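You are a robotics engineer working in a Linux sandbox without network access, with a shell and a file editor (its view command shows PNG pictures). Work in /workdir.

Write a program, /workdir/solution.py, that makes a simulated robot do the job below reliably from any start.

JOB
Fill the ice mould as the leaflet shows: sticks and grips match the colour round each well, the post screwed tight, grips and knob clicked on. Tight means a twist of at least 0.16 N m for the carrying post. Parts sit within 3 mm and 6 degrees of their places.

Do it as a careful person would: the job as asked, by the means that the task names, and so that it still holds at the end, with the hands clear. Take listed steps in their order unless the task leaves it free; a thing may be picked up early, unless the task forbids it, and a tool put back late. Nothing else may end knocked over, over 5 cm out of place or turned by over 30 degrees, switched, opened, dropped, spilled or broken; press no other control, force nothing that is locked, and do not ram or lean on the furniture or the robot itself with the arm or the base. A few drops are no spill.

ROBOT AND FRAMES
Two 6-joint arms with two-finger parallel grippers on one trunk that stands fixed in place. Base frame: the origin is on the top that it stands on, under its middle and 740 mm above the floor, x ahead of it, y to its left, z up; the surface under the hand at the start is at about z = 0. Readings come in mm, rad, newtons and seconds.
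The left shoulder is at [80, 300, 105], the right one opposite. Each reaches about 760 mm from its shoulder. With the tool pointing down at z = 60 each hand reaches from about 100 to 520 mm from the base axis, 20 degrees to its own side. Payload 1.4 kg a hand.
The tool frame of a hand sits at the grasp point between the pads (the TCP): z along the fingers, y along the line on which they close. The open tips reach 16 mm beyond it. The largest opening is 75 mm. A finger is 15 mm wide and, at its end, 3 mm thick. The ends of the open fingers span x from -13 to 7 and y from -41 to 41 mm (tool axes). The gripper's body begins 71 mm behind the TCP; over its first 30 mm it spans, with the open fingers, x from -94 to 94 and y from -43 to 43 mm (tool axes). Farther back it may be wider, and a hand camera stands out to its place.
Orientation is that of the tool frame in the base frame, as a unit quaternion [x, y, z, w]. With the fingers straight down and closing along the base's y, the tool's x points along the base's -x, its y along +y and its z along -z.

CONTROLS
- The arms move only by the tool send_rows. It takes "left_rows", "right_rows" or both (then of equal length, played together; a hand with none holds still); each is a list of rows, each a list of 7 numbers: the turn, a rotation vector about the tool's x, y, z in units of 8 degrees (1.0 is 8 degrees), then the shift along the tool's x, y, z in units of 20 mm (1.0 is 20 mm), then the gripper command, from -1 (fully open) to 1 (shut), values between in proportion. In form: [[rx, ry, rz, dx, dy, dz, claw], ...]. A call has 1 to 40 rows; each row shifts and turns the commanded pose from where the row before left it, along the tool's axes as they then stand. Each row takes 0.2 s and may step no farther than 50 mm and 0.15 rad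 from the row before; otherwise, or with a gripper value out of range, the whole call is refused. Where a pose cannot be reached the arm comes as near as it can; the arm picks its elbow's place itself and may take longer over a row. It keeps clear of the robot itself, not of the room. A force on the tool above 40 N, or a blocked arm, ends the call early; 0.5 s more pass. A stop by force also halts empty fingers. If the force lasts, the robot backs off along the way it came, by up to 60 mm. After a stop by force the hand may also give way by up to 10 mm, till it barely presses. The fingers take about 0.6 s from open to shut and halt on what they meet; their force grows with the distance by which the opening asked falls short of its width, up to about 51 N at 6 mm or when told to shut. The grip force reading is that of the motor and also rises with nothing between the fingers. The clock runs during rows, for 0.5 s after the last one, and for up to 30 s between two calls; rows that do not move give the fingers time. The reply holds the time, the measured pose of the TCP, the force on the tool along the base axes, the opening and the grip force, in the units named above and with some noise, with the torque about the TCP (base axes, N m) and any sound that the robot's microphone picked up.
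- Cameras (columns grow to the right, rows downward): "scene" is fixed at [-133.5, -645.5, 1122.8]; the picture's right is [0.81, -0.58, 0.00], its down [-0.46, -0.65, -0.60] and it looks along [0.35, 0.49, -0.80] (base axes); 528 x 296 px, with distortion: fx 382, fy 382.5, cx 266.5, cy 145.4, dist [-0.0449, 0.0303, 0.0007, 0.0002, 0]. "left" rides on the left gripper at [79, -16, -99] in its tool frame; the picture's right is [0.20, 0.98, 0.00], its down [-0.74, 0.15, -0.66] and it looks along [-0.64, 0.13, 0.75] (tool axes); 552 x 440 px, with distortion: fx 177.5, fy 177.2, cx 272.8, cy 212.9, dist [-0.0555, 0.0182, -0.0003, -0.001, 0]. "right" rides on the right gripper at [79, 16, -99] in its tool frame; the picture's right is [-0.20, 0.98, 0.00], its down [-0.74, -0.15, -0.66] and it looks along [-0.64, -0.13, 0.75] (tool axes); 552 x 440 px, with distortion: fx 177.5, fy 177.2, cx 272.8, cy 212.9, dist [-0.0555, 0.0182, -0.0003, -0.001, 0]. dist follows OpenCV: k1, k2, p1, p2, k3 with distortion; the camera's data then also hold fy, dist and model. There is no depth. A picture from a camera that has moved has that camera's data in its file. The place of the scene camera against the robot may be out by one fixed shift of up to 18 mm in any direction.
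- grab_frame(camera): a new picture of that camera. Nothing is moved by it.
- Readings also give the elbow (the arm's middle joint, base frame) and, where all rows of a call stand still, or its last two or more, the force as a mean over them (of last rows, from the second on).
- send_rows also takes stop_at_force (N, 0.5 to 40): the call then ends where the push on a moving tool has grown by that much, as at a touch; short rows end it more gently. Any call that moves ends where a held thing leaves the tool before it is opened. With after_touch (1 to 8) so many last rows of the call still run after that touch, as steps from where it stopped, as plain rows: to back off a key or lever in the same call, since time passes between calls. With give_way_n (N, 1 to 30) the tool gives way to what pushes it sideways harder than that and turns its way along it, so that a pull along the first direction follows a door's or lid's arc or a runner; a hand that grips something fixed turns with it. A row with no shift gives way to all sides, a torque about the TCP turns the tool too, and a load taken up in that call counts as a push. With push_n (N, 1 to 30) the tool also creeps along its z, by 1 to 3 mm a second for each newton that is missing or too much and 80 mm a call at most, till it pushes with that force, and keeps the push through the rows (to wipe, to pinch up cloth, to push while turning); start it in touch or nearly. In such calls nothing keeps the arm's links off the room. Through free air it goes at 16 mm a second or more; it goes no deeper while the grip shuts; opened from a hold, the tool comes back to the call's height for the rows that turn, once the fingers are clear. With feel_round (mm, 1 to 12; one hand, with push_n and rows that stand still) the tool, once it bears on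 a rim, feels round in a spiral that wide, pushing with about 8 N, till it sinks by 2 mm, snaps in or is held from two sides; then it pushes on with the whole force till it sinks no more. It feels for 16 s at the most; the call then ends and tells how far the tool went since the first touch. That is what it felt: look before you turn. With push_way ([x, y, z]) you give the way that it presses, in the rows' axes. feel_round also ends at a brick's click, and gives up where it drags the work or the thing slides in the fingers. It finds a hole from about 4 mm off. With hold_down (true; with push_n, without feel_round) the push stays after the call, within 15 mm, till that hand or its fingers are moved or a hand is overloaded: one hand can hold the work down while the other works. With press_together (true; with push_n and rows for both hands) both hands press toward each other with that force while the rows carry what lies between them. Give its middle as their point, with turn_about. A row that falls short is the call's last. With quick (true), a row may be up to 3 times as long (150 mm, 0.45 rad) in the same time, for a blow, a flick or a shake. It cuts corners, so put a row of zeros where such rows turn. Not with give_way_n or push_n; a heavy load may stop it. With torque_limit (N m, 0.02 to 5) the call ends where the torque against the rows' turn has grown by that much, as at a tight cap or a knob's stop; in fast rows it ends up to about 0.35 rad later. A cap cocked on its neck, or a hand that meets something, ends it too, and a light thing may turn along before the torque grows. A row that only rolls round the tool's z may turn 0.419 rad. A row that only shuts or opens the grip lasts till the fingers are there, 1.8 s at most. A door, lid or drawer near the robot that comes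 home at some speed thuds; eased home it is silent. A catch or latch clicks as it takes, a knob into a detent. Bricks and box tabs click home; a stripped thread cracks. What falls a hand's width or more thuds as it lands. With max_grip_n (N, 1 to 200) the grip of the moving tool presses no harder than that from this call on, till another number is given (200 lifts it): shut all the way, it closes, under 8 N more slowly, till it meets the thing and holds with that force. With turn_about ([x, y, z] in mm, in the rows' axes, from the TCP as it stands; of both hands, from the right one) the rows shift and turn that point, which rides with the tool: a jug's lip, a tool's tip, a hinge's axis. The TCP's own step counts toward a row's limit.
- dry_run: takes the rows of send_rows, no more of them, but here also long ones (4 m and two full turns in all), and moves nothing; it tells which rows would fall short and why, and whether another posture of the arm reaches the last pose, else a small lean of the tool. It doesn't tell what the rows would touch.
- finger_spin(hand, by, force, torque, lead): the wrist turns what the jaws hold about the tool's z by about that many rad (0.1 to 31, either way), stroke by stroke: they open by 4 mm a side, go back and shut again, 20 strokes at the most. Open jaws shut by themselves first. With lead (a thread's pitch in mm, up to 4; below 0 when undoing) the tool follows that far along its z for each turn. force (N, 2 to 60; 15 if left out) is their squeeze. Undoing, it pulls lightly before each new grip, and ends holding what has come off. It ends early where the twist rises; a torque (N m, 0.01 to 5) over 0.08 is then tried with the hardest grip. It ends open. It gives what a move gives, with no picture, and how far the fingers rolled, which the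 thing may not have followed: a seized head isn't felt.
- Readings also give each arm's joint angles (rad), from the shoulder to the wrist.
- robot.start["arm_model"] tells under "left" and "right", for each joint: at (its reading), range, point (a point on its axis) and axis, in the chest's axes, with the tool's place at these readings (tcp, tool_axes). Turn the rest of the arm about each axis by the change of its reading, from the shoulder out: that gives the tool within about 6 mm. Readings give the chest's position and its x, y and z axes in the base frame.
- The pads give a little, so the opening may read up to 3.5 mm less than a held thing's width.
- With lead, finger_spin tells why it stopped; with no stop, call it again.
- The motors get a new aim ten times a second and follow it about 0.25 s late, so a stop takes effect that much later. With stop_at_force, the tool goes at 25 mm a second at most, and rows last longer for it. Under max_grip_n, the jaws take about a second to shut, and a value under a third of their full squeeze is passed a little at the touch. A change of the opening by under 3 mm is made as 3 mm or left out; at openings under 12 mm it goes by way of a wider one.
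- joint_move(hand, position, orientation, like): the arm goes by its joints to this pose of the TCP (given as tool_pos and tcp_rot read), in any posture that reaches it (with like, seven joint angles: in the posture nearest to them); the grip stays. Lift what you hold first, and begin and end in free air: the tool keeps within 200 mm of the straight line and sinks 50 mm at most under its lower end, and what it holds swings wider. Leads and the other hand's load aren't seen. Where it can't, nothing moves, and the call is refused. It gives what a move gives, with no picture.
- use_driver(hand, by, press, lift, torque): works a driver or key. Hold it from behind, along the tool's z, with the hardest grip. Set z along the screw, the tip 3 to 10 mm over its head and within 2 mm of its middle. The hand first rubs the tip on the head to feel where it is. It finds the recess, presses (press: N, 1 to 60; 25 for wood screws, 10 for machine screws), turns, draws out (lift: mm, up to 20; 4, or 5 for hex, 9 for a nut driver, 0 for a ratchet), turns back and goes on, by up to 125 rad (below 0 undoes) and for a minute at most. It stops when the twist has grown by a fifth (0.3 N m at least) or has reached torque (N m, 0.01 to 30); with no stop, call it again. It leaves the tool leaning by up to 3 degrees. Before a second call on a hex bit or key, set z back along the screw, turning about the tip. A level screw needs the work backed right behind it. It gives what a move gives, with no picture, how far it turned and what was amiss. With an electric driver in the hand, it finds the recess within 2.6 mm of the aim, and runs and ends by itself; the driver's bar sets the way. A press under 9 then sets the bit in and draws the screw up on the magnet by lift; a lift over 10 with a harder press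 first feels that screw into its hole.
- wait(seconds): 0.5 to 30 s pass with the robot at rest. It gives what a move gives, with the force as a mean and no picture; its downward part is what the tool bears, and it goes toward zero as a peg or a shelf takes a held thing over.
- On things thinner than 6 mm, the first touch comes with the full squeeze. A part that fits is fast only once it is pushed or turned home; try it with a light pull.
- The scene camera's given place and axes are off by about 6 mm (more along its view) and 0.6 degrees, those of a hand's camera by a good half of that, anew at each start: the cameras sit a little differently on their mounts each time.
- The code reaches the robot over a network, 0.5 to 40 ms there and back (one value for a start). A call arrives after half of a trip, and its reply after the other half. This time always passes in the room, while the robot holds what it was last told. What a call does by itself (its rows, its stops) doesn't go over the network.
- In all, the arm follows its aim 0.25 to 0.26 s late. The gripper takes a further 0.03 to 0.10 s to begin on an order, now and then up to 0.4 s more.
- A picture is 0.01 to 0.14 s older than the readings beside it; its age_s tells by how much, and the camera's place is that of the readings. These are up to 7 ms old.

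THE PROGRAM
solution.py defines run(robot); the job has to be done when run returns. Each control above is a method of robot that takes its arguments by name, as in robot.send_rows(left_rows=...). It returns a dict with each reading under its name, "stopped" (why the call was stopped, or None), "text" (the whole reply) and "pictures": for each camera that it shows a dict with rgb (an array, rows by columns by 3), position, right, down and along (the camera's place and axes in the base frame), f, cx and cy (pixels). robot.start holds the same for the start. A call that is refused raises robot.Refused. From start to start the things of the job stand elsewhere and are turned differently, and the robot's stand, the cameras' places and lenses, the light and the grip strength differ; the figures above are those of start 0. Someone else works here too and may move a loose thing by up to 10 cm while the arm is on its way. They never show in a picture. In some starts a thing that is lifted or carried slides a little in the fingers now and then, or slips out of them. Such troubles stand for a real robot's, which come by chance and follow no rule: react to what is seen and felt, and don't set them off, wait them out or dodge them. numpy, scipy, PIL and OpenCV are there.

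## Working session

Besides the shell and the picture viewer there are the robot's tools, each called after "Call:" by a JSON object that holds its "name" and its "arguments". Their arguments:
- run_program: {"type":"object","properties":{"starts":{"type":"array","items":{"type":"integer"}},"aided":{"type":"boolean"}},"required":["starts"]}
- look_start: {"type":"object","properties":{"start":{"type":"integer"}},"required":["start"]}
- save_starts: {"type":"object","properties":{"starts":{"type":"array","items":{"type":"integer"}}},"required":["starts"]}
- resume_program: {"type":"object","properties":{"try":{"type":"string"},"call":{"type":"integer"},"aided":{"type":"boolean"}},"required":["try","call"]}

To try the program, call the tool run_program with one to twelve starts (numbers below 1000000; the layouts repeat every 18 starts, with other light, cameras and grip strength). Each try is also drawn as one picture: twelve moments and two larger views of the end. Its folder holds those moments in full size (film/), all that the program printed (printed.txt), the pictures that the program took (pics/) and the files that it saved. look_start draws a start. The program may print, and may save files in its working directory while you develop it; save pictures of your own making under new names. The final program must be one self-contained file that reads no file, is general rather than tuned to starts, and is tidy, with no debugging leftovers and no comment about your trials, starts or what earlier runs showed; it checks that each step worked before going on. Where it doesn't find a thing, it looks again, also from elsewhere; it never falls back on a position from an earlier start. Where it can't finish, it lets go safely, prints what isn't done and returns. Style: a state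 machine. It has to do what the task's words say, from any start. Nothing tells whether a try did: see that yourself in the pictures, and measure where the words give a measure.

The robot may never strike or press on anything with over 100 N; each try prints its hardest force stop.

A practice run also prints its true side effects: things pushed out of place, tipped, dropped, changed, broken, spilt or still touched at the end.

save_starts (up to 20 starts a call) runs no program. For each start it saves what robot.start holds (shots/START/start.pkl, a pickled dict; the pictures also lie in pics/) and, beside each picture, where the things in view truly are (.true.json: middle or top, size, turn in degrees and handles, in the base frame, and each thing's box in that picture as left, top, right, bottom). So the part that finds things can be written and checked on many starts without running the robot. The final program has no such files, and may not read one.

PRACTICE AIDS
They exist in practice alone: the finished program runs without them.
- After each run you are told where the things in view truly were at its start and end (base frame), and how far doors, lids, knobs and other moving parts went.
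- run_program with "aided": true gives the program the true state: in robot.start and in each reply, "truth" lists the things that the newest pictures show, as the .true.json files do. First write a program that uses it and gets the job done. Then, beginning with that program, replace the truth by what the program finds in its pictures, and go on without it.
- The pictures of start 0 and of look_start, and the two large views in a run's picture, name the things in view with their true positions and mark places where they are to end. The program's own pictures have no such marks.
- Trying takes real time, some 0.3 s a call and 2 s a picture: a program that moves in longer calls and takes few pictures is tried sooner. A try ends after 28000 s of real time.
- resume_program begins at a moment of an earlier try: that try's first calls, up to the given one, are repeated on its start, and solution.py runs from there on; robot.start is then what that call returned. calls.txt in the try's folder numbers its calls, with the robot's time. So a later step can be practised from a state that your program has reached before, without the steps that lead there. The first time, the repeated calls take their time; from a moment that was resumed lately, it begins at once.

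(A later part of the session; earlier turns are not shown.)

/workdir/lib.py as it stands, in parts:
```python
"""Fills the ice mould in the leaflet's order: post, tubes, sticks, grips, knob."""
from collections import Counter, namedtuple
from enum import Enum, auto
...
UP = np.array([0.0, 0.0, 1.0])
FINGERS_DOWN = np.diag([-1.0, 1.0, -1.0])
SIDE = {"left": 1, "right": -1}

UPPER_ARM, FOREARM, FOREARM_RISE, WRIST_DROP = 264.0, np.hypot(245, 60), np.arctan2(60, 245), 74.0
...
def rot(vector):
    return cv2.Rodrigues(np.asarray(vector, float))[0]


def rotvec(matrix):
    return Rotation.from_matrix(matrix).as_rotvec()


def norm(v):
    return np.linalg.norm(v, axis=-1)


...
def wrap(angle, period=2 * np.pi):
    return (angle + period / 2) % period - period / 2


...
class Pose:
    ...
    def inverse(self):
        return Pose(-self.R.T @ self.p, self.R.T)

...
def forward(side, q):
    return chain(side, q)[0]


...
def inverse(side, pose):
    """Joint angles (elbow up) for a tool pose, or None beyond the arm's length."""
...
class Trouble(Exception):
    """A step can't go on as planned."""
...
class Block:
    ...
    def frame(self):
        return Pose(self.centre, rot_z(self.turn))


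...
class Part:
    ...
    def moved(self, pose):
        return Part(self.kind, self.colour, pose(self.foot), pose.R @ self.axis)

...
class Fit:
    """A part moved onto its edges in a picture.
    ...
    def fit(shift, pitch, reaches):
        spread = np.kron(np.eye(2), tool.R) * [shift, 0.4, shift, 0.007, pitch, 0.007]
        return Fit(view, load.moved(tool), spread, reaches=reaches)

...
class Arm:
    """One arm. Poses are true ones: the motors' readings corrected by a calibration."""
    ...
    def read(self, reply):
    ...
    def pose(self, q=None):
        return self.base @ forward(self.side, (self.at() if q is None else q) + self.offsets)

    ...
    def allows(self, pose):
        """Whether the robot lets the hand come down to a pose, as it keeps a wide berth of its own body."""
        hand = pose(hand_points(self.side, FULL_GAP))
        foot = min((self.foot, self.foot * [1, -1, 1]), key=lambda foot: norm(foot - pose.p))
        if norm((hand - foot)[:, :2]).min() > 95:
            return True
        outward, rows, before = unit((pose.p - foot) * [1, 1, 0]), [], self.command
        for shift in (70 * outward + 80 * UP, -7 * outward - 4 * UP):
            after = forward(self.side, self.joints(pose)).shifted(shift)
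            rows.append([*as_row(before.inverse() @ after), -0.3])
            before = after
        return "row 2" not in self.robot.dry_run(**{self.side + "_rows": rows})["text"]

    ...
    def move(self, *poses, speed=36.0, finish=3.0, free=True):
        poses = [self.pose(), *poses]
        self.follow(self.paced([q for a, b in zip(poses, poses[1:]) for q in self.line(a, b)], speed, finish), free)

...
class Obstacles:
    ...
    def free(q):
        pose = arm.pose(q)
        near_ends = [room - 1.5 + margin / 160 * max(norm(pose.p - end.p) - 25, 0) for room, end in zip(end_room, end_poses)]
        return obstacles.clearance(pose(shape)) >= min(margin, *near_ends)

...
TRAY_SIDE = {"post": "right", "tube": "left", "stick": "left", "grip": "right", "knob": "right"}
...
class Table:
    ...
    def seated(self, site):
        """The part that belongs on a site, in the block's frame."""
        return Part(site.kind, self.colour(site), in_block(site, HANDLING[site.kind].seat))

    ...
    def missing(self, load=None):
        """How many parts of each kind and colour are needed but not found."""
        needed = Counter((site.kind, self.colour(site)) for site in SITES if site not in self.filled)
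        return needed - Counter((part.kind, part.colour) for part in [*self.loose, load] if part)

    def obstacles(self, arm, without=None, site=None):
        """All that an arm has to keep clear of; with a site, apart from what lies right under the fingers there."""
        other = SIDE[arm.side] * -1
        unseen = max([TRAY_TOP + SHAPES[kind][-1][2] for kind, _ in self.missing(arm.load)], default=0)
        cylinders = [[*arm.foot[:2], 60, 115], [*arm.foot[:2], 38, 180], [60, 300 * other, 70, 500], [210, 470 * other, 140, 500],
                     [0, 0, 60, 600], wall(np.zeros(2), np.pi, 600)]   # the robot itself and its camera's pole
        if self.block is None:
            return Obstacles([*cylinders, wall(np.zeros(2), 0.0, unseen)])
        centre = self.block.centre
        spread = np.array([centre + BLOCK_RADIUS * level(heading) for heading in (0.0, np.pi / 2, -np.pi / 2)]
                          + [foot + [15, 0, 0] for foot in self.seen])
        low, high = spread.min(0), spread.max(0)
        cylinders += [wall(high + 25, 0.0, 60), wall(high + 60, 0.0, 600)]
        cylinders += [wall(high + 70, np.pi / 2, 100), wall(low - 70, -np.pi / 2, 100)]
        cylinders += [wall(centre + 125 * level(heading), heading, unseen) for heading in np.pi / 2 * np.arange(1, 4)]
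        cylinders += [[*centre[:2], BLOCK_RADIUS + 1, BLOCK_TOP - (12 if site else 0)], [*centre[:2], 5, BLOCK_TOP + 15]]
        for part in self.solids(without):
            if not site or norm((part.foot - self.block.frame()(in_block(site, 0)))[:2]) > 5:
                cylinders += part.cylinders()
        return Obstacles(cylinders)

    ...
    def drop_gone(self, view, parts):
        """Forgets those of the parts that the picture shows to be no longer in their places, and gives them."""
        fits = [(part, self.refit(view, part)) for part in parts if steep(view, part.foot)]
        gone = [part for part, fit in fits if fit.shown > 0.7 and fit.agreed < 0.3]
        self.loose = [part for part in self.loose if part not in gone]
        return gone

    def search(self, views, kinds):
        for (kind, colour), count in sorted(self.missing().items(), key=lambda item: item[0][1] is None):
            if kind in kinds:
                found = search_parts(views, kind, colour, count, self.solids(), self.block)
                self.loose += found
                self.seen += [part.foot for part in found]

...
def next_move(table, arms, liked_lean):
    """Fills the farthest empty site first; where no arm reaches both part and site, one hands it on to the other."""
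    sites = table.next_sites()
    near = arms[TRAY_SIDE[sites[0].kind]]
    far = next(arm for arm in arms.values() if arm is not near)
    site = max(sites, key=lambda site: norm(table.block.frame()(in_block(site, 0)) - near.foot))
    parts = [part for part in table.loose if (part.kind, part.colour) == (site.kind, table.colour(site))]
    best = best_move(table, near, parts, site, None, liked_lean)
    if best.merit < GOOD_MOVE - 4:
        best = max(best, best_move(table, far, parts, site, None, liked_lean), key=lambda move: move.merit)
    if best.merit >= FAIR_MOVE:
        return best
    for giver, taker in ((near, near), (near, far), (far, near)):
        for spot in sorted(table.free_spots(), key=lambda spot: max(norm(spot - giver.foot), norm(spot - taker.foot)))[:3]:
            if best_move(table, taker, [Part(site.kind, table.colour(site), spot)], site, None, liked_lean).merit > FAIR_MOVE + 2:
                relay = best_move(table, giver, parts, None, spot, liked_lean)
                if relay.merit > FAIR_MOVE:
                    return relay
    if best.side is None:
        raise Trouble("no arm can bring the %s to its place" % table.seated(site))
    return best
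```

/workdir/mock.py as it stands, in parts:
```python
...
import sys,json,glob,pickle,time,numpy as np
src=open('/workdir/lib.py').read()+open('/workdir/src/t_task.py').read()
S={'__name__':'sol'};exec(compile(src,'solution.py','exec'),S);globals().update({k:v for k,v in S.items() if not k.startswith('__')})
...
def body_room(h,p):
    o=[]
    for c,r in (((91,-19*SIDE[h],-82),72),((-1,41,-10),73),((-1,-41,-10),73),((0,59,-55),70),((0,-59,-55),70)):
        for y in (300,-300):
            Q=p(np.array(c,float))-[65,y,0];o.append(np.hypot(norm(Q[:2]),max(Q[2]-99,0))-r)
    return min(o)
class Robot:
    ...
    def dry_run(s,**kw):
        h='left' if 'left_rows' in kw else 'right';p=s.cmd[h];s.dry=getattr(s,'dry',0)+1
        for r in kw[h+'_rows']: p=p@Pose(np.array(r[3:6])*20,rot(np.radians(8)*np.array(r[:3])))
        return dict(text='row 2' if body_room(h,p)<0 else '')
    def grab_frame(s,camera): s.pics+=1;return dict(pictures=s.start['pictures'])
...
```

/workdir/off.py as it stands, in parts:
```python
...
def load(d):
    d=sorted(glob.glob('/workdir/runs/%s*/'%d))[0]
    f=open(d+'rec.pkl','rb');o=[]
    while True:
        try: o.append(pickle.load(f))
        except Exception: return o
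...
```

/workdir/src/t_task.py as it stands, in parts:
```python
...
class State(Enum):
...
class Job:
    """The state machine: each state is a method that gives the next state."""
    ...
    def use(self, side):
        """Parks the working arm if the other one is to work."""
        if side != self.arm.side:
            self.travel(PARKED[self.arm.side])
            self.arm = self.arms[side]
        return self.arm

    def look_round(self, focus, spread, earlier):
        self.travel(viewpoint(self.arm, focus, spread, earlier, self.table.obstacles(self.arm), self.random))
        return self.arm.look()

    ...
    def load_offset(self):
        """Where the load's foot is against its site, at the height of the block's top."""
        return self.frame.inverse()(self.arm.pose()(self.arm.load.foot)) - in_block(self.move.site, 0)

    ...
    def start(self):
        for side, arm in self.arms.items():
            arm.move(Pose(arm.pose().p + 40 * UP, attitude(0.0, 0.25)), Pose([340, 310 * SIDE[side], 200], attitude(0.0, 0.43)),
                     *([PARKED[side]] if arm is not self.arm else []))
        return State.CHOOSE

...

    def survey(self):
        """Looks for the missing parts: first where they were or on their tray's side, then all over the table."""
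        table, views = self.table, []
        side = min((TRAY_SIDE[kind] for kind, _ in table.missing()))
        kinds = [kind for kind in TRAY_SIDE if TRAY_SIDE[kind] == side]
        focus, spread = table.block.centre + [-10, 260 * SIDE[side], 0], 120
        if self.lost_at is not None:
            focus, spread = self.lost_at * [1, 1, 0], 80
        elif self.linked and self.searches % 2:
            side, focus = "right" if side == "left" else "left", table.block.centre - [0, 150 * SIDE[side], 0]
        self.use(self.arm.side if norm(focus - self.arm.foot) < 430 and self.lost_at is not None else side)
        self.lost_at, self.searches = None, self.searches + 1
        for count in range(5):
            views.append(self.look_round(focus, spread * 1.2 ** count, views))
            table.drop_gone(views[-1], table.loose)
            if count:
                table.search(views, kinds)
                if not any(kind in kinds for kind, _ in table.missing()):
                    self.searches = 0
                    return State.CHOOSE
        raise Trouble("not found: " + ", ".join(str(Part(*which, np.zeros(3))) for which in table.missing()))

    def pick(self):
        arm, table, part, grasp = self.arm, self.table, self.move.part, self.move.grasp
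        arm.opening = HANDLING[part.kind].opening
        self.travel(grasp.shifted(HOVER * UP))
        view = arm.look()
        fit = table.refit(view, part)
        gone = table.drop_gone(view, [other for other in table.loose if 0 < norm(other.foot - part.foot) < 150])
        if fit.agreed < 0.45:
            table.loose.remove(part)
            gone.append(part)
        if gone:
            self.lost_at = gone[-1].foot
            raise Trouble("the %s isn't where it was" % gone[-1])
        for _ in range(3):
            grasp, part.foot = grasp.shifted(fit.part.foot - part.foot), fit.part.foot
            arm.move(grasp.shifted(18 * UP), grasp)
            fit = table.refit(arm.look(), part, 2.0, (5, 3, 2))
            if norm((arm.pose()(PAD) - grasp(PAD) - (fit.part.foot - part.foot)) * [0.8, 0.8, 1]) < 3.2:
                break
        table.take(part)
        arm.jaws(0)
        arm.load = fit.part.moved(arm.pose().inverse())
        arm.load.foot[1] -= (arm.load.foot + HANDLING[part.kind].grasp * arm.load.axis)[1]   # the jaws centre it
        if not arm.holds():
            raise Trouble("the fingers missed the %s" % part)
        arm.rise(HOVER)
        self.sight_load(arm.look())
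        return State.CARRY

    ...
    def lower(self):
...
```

```bash
cd /workdir; python3 - <<'E'
def sub(f,a,b,n=1):
    s=open(f).read();assert s.count(a)>=1,(f,a);open(f,'w').write(s.replace(a,b,n))
sub('src/e_arm.py','''        for shift in (70 * outward + 80 * UP, -7 * outward - 4 * UP):''','''        for shift in (70 * outward + 80 * UP, 45 * UP - 8 * outward, -4 * UP - 8 * outward):''')
sub('src/e_arm.py','''        return "row 2" not in self.robot.dry_run(**{self.side + "_rows": rows})["text"]''','''        return not re.search(r"fall short: row [\\d, ]*[23]", self.robot.dry_run(**{self.side + "_rows": rows})["text"])''')
sub('src/a_geom.py','from collections','import re\nfrom collections')
sub('mock.py','''        for r in kw[h+'_rows']: p=p@Pose(np.array(r[3:6])*20,rot(np.radians(8)*np.array(r[:3])))
        return dict(text='row 2' if body_room(h,p)<0 else '')''','''        bad=[]
        for k,r in enumerate(kw[h+'_rows']):
            p=p@Pose(np.array(r[3:6])*20,rot(np.radians(8)*np.array(r[:3])))
            if body_room(h,p)<0: bad.append(str(k+1))
        return dict(text='would fall short: row '+', '.join(bad) if bad else '')''')
s=open('src/t_task.py').read()
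a=s.index('    def survey(self):');b=s.index('    def pick(self):')
s=s[:a]+'''    def survey(self):
        """Looks for the missing parts: where one was lost, else on their tray's side and then on the other side."""
        table, views = self.table, []
        side = min(TRAY_SIDE[kind] for kind, _ in table.missing())
        kinds = [kind for kind in TRAY_SIDE if TRAY_SIDE[kind] == side]
        if self.lost_at is not None:
            side, focus, spread = self.arm.side, self.lost_at * [1, 1, 0], 80
        else:
            side = OTHER[side] if self.linked and self.searches % 2 else side
            focus, spread = table.block.centre + [-10, 260 * SIDE[side], 0], 120
        self.lost_at, self.searches = None, self.searches + 1
        self.use(side)
        for count in range(5):
            views.append(self.look_round(focus, spread * 1.2 ** count, views))
            table.drop_gone(views[-1], table.loose)
            if count:
                table.search(views, kinds)
                if not any(kind in kinds for kind, _ in table.missing()):
                    self.searches = 0
                    return State.CHOOSE
        raise Trouble("not found: " + ", ".join(str(Part(*which, np.zeros(3))) for which in table.missing()))

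'''+s[b:]
open('src/t_task.py','w').write(s)
sub('src/a_geom.py','SIDE = {"left": 1, "right": -1}','SIDE = {"left": 1, "right": -1}\nOTHER = {"left": "right", "right": "left"}')
sub('src/g_table.py','''    near = arms[TRAY_SIDE[sites[0].kind]]
    far = next(arm for arm in arms.values() if arm is not near)
''','''    near = arms[TRAY_SIDE[sites[0].kind]]
    far = arms[OTHER[near.side]]
''')
sub('src/g_table.py','other = SIDE[arm.side] * -1','other = -SIDE[arm.side]')
E
cat > src/z_dev.py <<'E'


# ---- dev only
import pickle as _pickle, time as _time, io as _io, glob as _glob, sys as _sys
np.set_printoptions(precision=2,suppress=True,linewidth=200)
_CFG=dict(stop=None,resume=None,patch=None)
class _P(_pickle.Pickler):
    def persistent_id(s,o):
        if isinstance(o,_Rec): return ('robot',)
        if isinstance(o,type) and globals().get(o.__name__) is o and o.__name__ in('Job','Arm','Table','Pose','Part','Block','Site','Move','View','State','Lying'): return ('cls',o.__name__)
        if isinstance(o,np.ndarray) and o.ndim==3 and o.size>1e5: return ('none',)
        if isinstance(o,np.ndarray) and o.ndim==2 and o.size>1e5: return ('mask',np.packbits(o>.5).tobytes(),o.shape)
class _U(_pickle.Unpickler):
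    robot=None
    def persistent_load(s,i):
        if i[0]=='mask': return np.unpackbits(np.frombuffer(i[1],np.uint8))[:i[2][0]*i[2][1]].reshape(i[2]).astype(np.float32)
        return s.robot if i[0]=='robot' else None if i[0]=='none' else globals()[i[1]]
def _dumps(o): b=_io.BytesIO();_P(b).dump(o);return b.getvalue()
def _loads(b,robot=None): u=_U(_io.BytesIO(b));u.robot=robot;return u.load()
class _Rec:
    def __init__(s,robot):
        s._r=robot;s.start=robot.start;s.Refused=robot.Refused;s.f=open('rec.pkl','wb');s.n=0;s.dt=[];_pickle.dump(('start',{},robot.start),s.f);s.truth=robot.start.get('truth');s.t=0;s.last=None
    def note(s,tag,**kw): _pickle.dump(('note',tag,dict(kw,n=s.n)),s.f);s.f.flush()
    def __getattr__(s,name):
        fn=getattr(s._r,name)
        def call(**kw):
            t=_time.time();r=fn(**kw);s.dt.append((name,_time.time()-t,r.get('time')));s.n+=1;_pickle.dump((name,kw,r),s.f);s.f.flush();s.t=r.get('time') or s.t
            if r.get('truth'): s.truth=r['truth']
            ex=[l for l in r.get('text','').split('\n') if l and not l.startswith(('left_','right_','chest','time','taken')) and 'joints allow' not in l]
            if name!='dry_run' and (ex or r.get('stopped')): print('   #%d %s:'%(s.n,name),r.get('stopped'),ex)
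            return r
        return call
def _true(job,kind,near):
    """things of a kind near a point, in my block frame (z from the table)"""
    T=job.robot.truth or [];b=[t for t in T if 'block' in t['name']]
    if b: job.robot.tb=b[0]
    b=job.robot.__dict__.get('tb')
    if not b or job.table.block is None: return None
    B=job.table.block;tb=Block(*b['centre'][:2],B.turn+wrap(np.radians(b['yaw']+120)-B.turn,np.pi/3));G=B.frame()@tb.frame().inverse()
    L=[(G(np.array([*t['centre'][:2],t['foot_top_z'][0]],float)),t['tilt'],t['name']) for t in T if kind in t['name']]
    return min(L,key=lambda l:norm(l[0]-near)) if L else None
def _instrument():
    if 'Job' not in globals(): return
    look=Arm.look
    def _look(s):
        v=look(s);s.robot.note('look',data=_dumps(dict(side=s.side,pose=v.pose,tool=s.pose(),mount=s.mount,load=s.load,q=s.q,play=s.play,gap=s.gap)));return v
    Arm.look=_look
    follow=Arm.follow
    def _follow(s,path,free=True):
        follow(s,path,free);g=s.pose(path[-1]);p=s.pose()
        if not free or norm(p.p-g.p)>4: print('      #%d follow%s err'%(s.robot.n,'' if free else '*'),p.p-g.p,'rot %.0f'%(1000*norm(rotvec(p.R@g.R.T))),'F',s.force,'T',s.torque,'gap',s.gap)
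    Arm.follow=_follow
    press=Arm.press
    def _press(s,q,f): press(s,q,f);print('      #%d press'%s.robot.n,f[-1],s.pose().p-s.pose(q).p,'F',s.force,'T',s.torque,s.sounds)
    Arm.press=_press
    jaws=Arm.jaws
    def _jaws(s,*a): p=s.pose().p;jaws(s,*a);print('      #%d jaws'%s.robot.n,a,'gap',s.gap,'moved',s.pose().p-p,'F',s.force,'T',s.torque)
    Arm.jaws=_jaws
    cal=Arm.calibrate
    def _cal(s,si,f):
        r=cal(s,si,f);print('      cal',len(si),'misfit %.2f'%r[1],r[0].centre,'%.1f'%np.degrees(r[0].turn),s.offsets*1000,s.base(s.foot)[2].round(1));return r
    Arm.calibrate=_cal
    init=Fit.__init__
    def _init(s,view,part,*a,**k):
        init(s,view,part,*a,**k);fr=_sys._getframe(1);who=fr.f_code.co_name
        if who=='refit': who=fr.f_back.f_code.co_name
        if who in('pick','check','fit') or who=='drop_gone' and s.agreed<.5: print('      fit[%s] %s shown %.2f agreed %.2f moved'%(who,part,s.shown,s.agreed),s.part.foot-part.foot)
    Fit.__init__=_init
    sight=Job.sight
    def _sight(s):
        b=s.table.block;v=sight(s);t=''
        if s.arm.load and s.move.site:
            f=s.arm.pose()(s.arm.load.foot);tr=_true(s,s.arm.load.kind,f);t='offset %s'%s.load_offset()+(' true-seen %s tilt %s'%(tr[0]-f,tr[1]) if tr else '')
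        print('      #%d sight dblock'%s.robot.n,s.frame.p-b.centre,'tilt',(1000*s.frame.R[:2,2]).round(),t);return v
    Job.sight=_sight
    def wrapstate(st):
        fn=getattr(Job,st.name.lower())
        def f(s,*a):
            r=s.robot
            if _sys._getframe(1).f_code.co_name=='run':
                r.note('state',state=st.name,job=_dumps(s));m=s.move;x=''
                if st is State.PICK: x='%s %s at %s -> %s merit %.0f lean %.0f'%(m.side,m.part,m.part.foot,m.site or m.spot,m.merit,np.degrees(np.arccos(-m.grasp.R[2,2])))
                if st is not State.CHOOSE: print('#%d t=%.0f %s'%(r.n,r.t,st.name),x)
                if _CFG['stop'] and _CFG['stop'](s,st): return None
            o=fn(s,*a)
            if st is State.SURVEY:
                for p in s.table.loose: print('     ',p,p.foot)
            if st is State.PICK: print('      load',s.arm.load.foot,s.arm.load.axis)
            if st is State.CHECK:
                p=s.table.seated(s.move.site).moved(s.frame);tr=_true(s,p.kind,p.foot)
                if tr: print('      TRUE',tr[2],tr[0]-p.foot,'z',tr[0][2],'tilt',tr[1])
            return o
        setattr(Job,st.name.lower(),f)
    for st in State: wrapstate(st)
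def _resumed(rec):
    name,n=_CFG['resume'];f=open(sorted(_glob.glob('/workdir/runs/%s*/rec.pkl'%name))[0],'rb');got=None
    while True:
        try: x=_pickle.load(f)
        except Exception: break
        if x[:2]==('note','state') and x[2]['n']==n and got is None: got=x[2]
    job=_loads(got['job'],rec);rec.n=n;st=State[got['state']]
    if _CFG['patch']: st=_CFG['patch'](job) or st
    job.run(st)
_run=globals().get('run')
def run(robot):
    import traceback
    t=_time.time();rec=_Rec(robot);out=_sys.stdout;_sys.stdout=open('log.txt','w',buffering=1);_instrument()
    try: _resumed(rec) if _CFG['resume'] else _run(rec)
    except Exception: traceback.print_exc(file=_sys.stdout)
    finally:
        _sys.stdout=out;L=open('log.txt').read().split('\n');print('\n'.join([l[:150] for l in L if re.match(r'[A-Z_]+: |Not done|The mould|\w*Error',l)][-12:]))
        print('real %.0f s, cpu %.0f s, %d calls, sim %.0f s'%(_time.time()-t,_time.process_time(),rec.n,rec.t))
E
cat > mk.sh <<'E'
#!/bin/bash
# mk.sh final | dev ['python appended, e.g. _CFG["stop"]=...']
cd /workdir
cat src/[a-s]_*.py > lib.py
case "$1" in
 final) cat lib.py src/t_task.py > solution.py;;
 dev) cat lib.py src/t_task.py src/z_dev.py > solution.py; echo "$2" >> solution.py;;
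 *) cat lib.py "$@" src/z_dev.py > solution.py;;
esac
cat lib.py src/t_task.py src/z_dev.py > whole.py
python3 -m py_compile solution.py
E
./mk.sh dev '_CFG["stop"]=lambda j,s:s is State.PICK'; OMP_NUM_THREADS=1 python3 mock.py 1 2,-70,-30
python3 - <<'E'
# test the recorder plumbing
import os,runpy,pickle,sys
os.makedirs('/tmp/w',exist_ok=True);os.chdir('/tmp/w');sys.path.insert(0,'/workdir')
import mock
R=mock.Robot(0)
for h in R.q: R.cmd[h]=mock.forward(h,R.q[h])
g=runpy.run_path('/workdir/solution.py');g['_CFG']['stop']=lambda j,s:s.name=='CALIBRATE'
g['run'](R);print(open('log.txt').read())
import whole
f=open('rec.pkl','rb')
while 1:
    try:x=pickle.load(f)
    except EOFError:break
    if x[:2]==('note','state'): j=whole._loads(x[2]['job']);print(len(x[2]['job']),j.arm.pose().p,j.arm.view.free.shape,j.move)
E
```

```text
   BODY left [150.24 280.9   88.56] -3
   BODY left [150.24 280.9   88.56] -3
The mould is filled.
1 (0, 0) sim 622 cpu 8 calls 255 pics 153 dry 197 margins {} minvis [(97, 'stick', 5), (101, 'stick', 5)] 
    poRNone:18/21 tuL5:16/13 tuL4:17/13 tuL0:11/1 tuL3:16/25 tuL1:17/25 tuL2:18/25 stL5:18/21 stL4:18/21 stL0:18/21 stL3:18/21 stL1:18/21 stL2:18/21 grR0:17/17 grR1:17/21 grR5:16/9 grR2:17/21 grR4:17/21 grR3:17/21 knRNone:17/21
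The mould is filled.
2 (-70, -30) sim 644 cpu 15 calls 255 pics 151 dry 443 margins {'CARRYtube': 1.6, 'PICKstick': 2.1, 'CARRYgrip': 1.4} minvis [(101, 'grip', 5), (102, 'grip', 3)] 
    poRNone:18/21 tuR4:16/25 tuL5:11/41 tuL3:-4/45 tuL0:17/25 tuL2:16/41 tuL1:18/25 stR4:18/21 stL5:16/33 stL3:13/45 stL0:18/21 stL2:18/21 stL1:18/21 grR0:16/17 grR1:17/21 grR5:17/21 grR2:16/17 grR4:16/21 grR3:11/17 knRNone:15/21

real 0 s, cpu 1 s, 2 calls, sim 0 s
#0 t=0 START 
#2 t=0 CALIBRATE 

65296 [398.96 291.13 115.87] (440, 552) Move(merit=-inf, side=None, part=None, grasp=None, site=None, spot=None)
65330 [340.28 310.09 199.99] (440, 552) Move(merit=-inf, side=None, part=None, grasp=None, site=None, spot=None)
65330 [340.28 310.09 199.99] (440, 552) Move(merit=-inf, side=None, part=None, grasp=None, site=None, spot=None)
```

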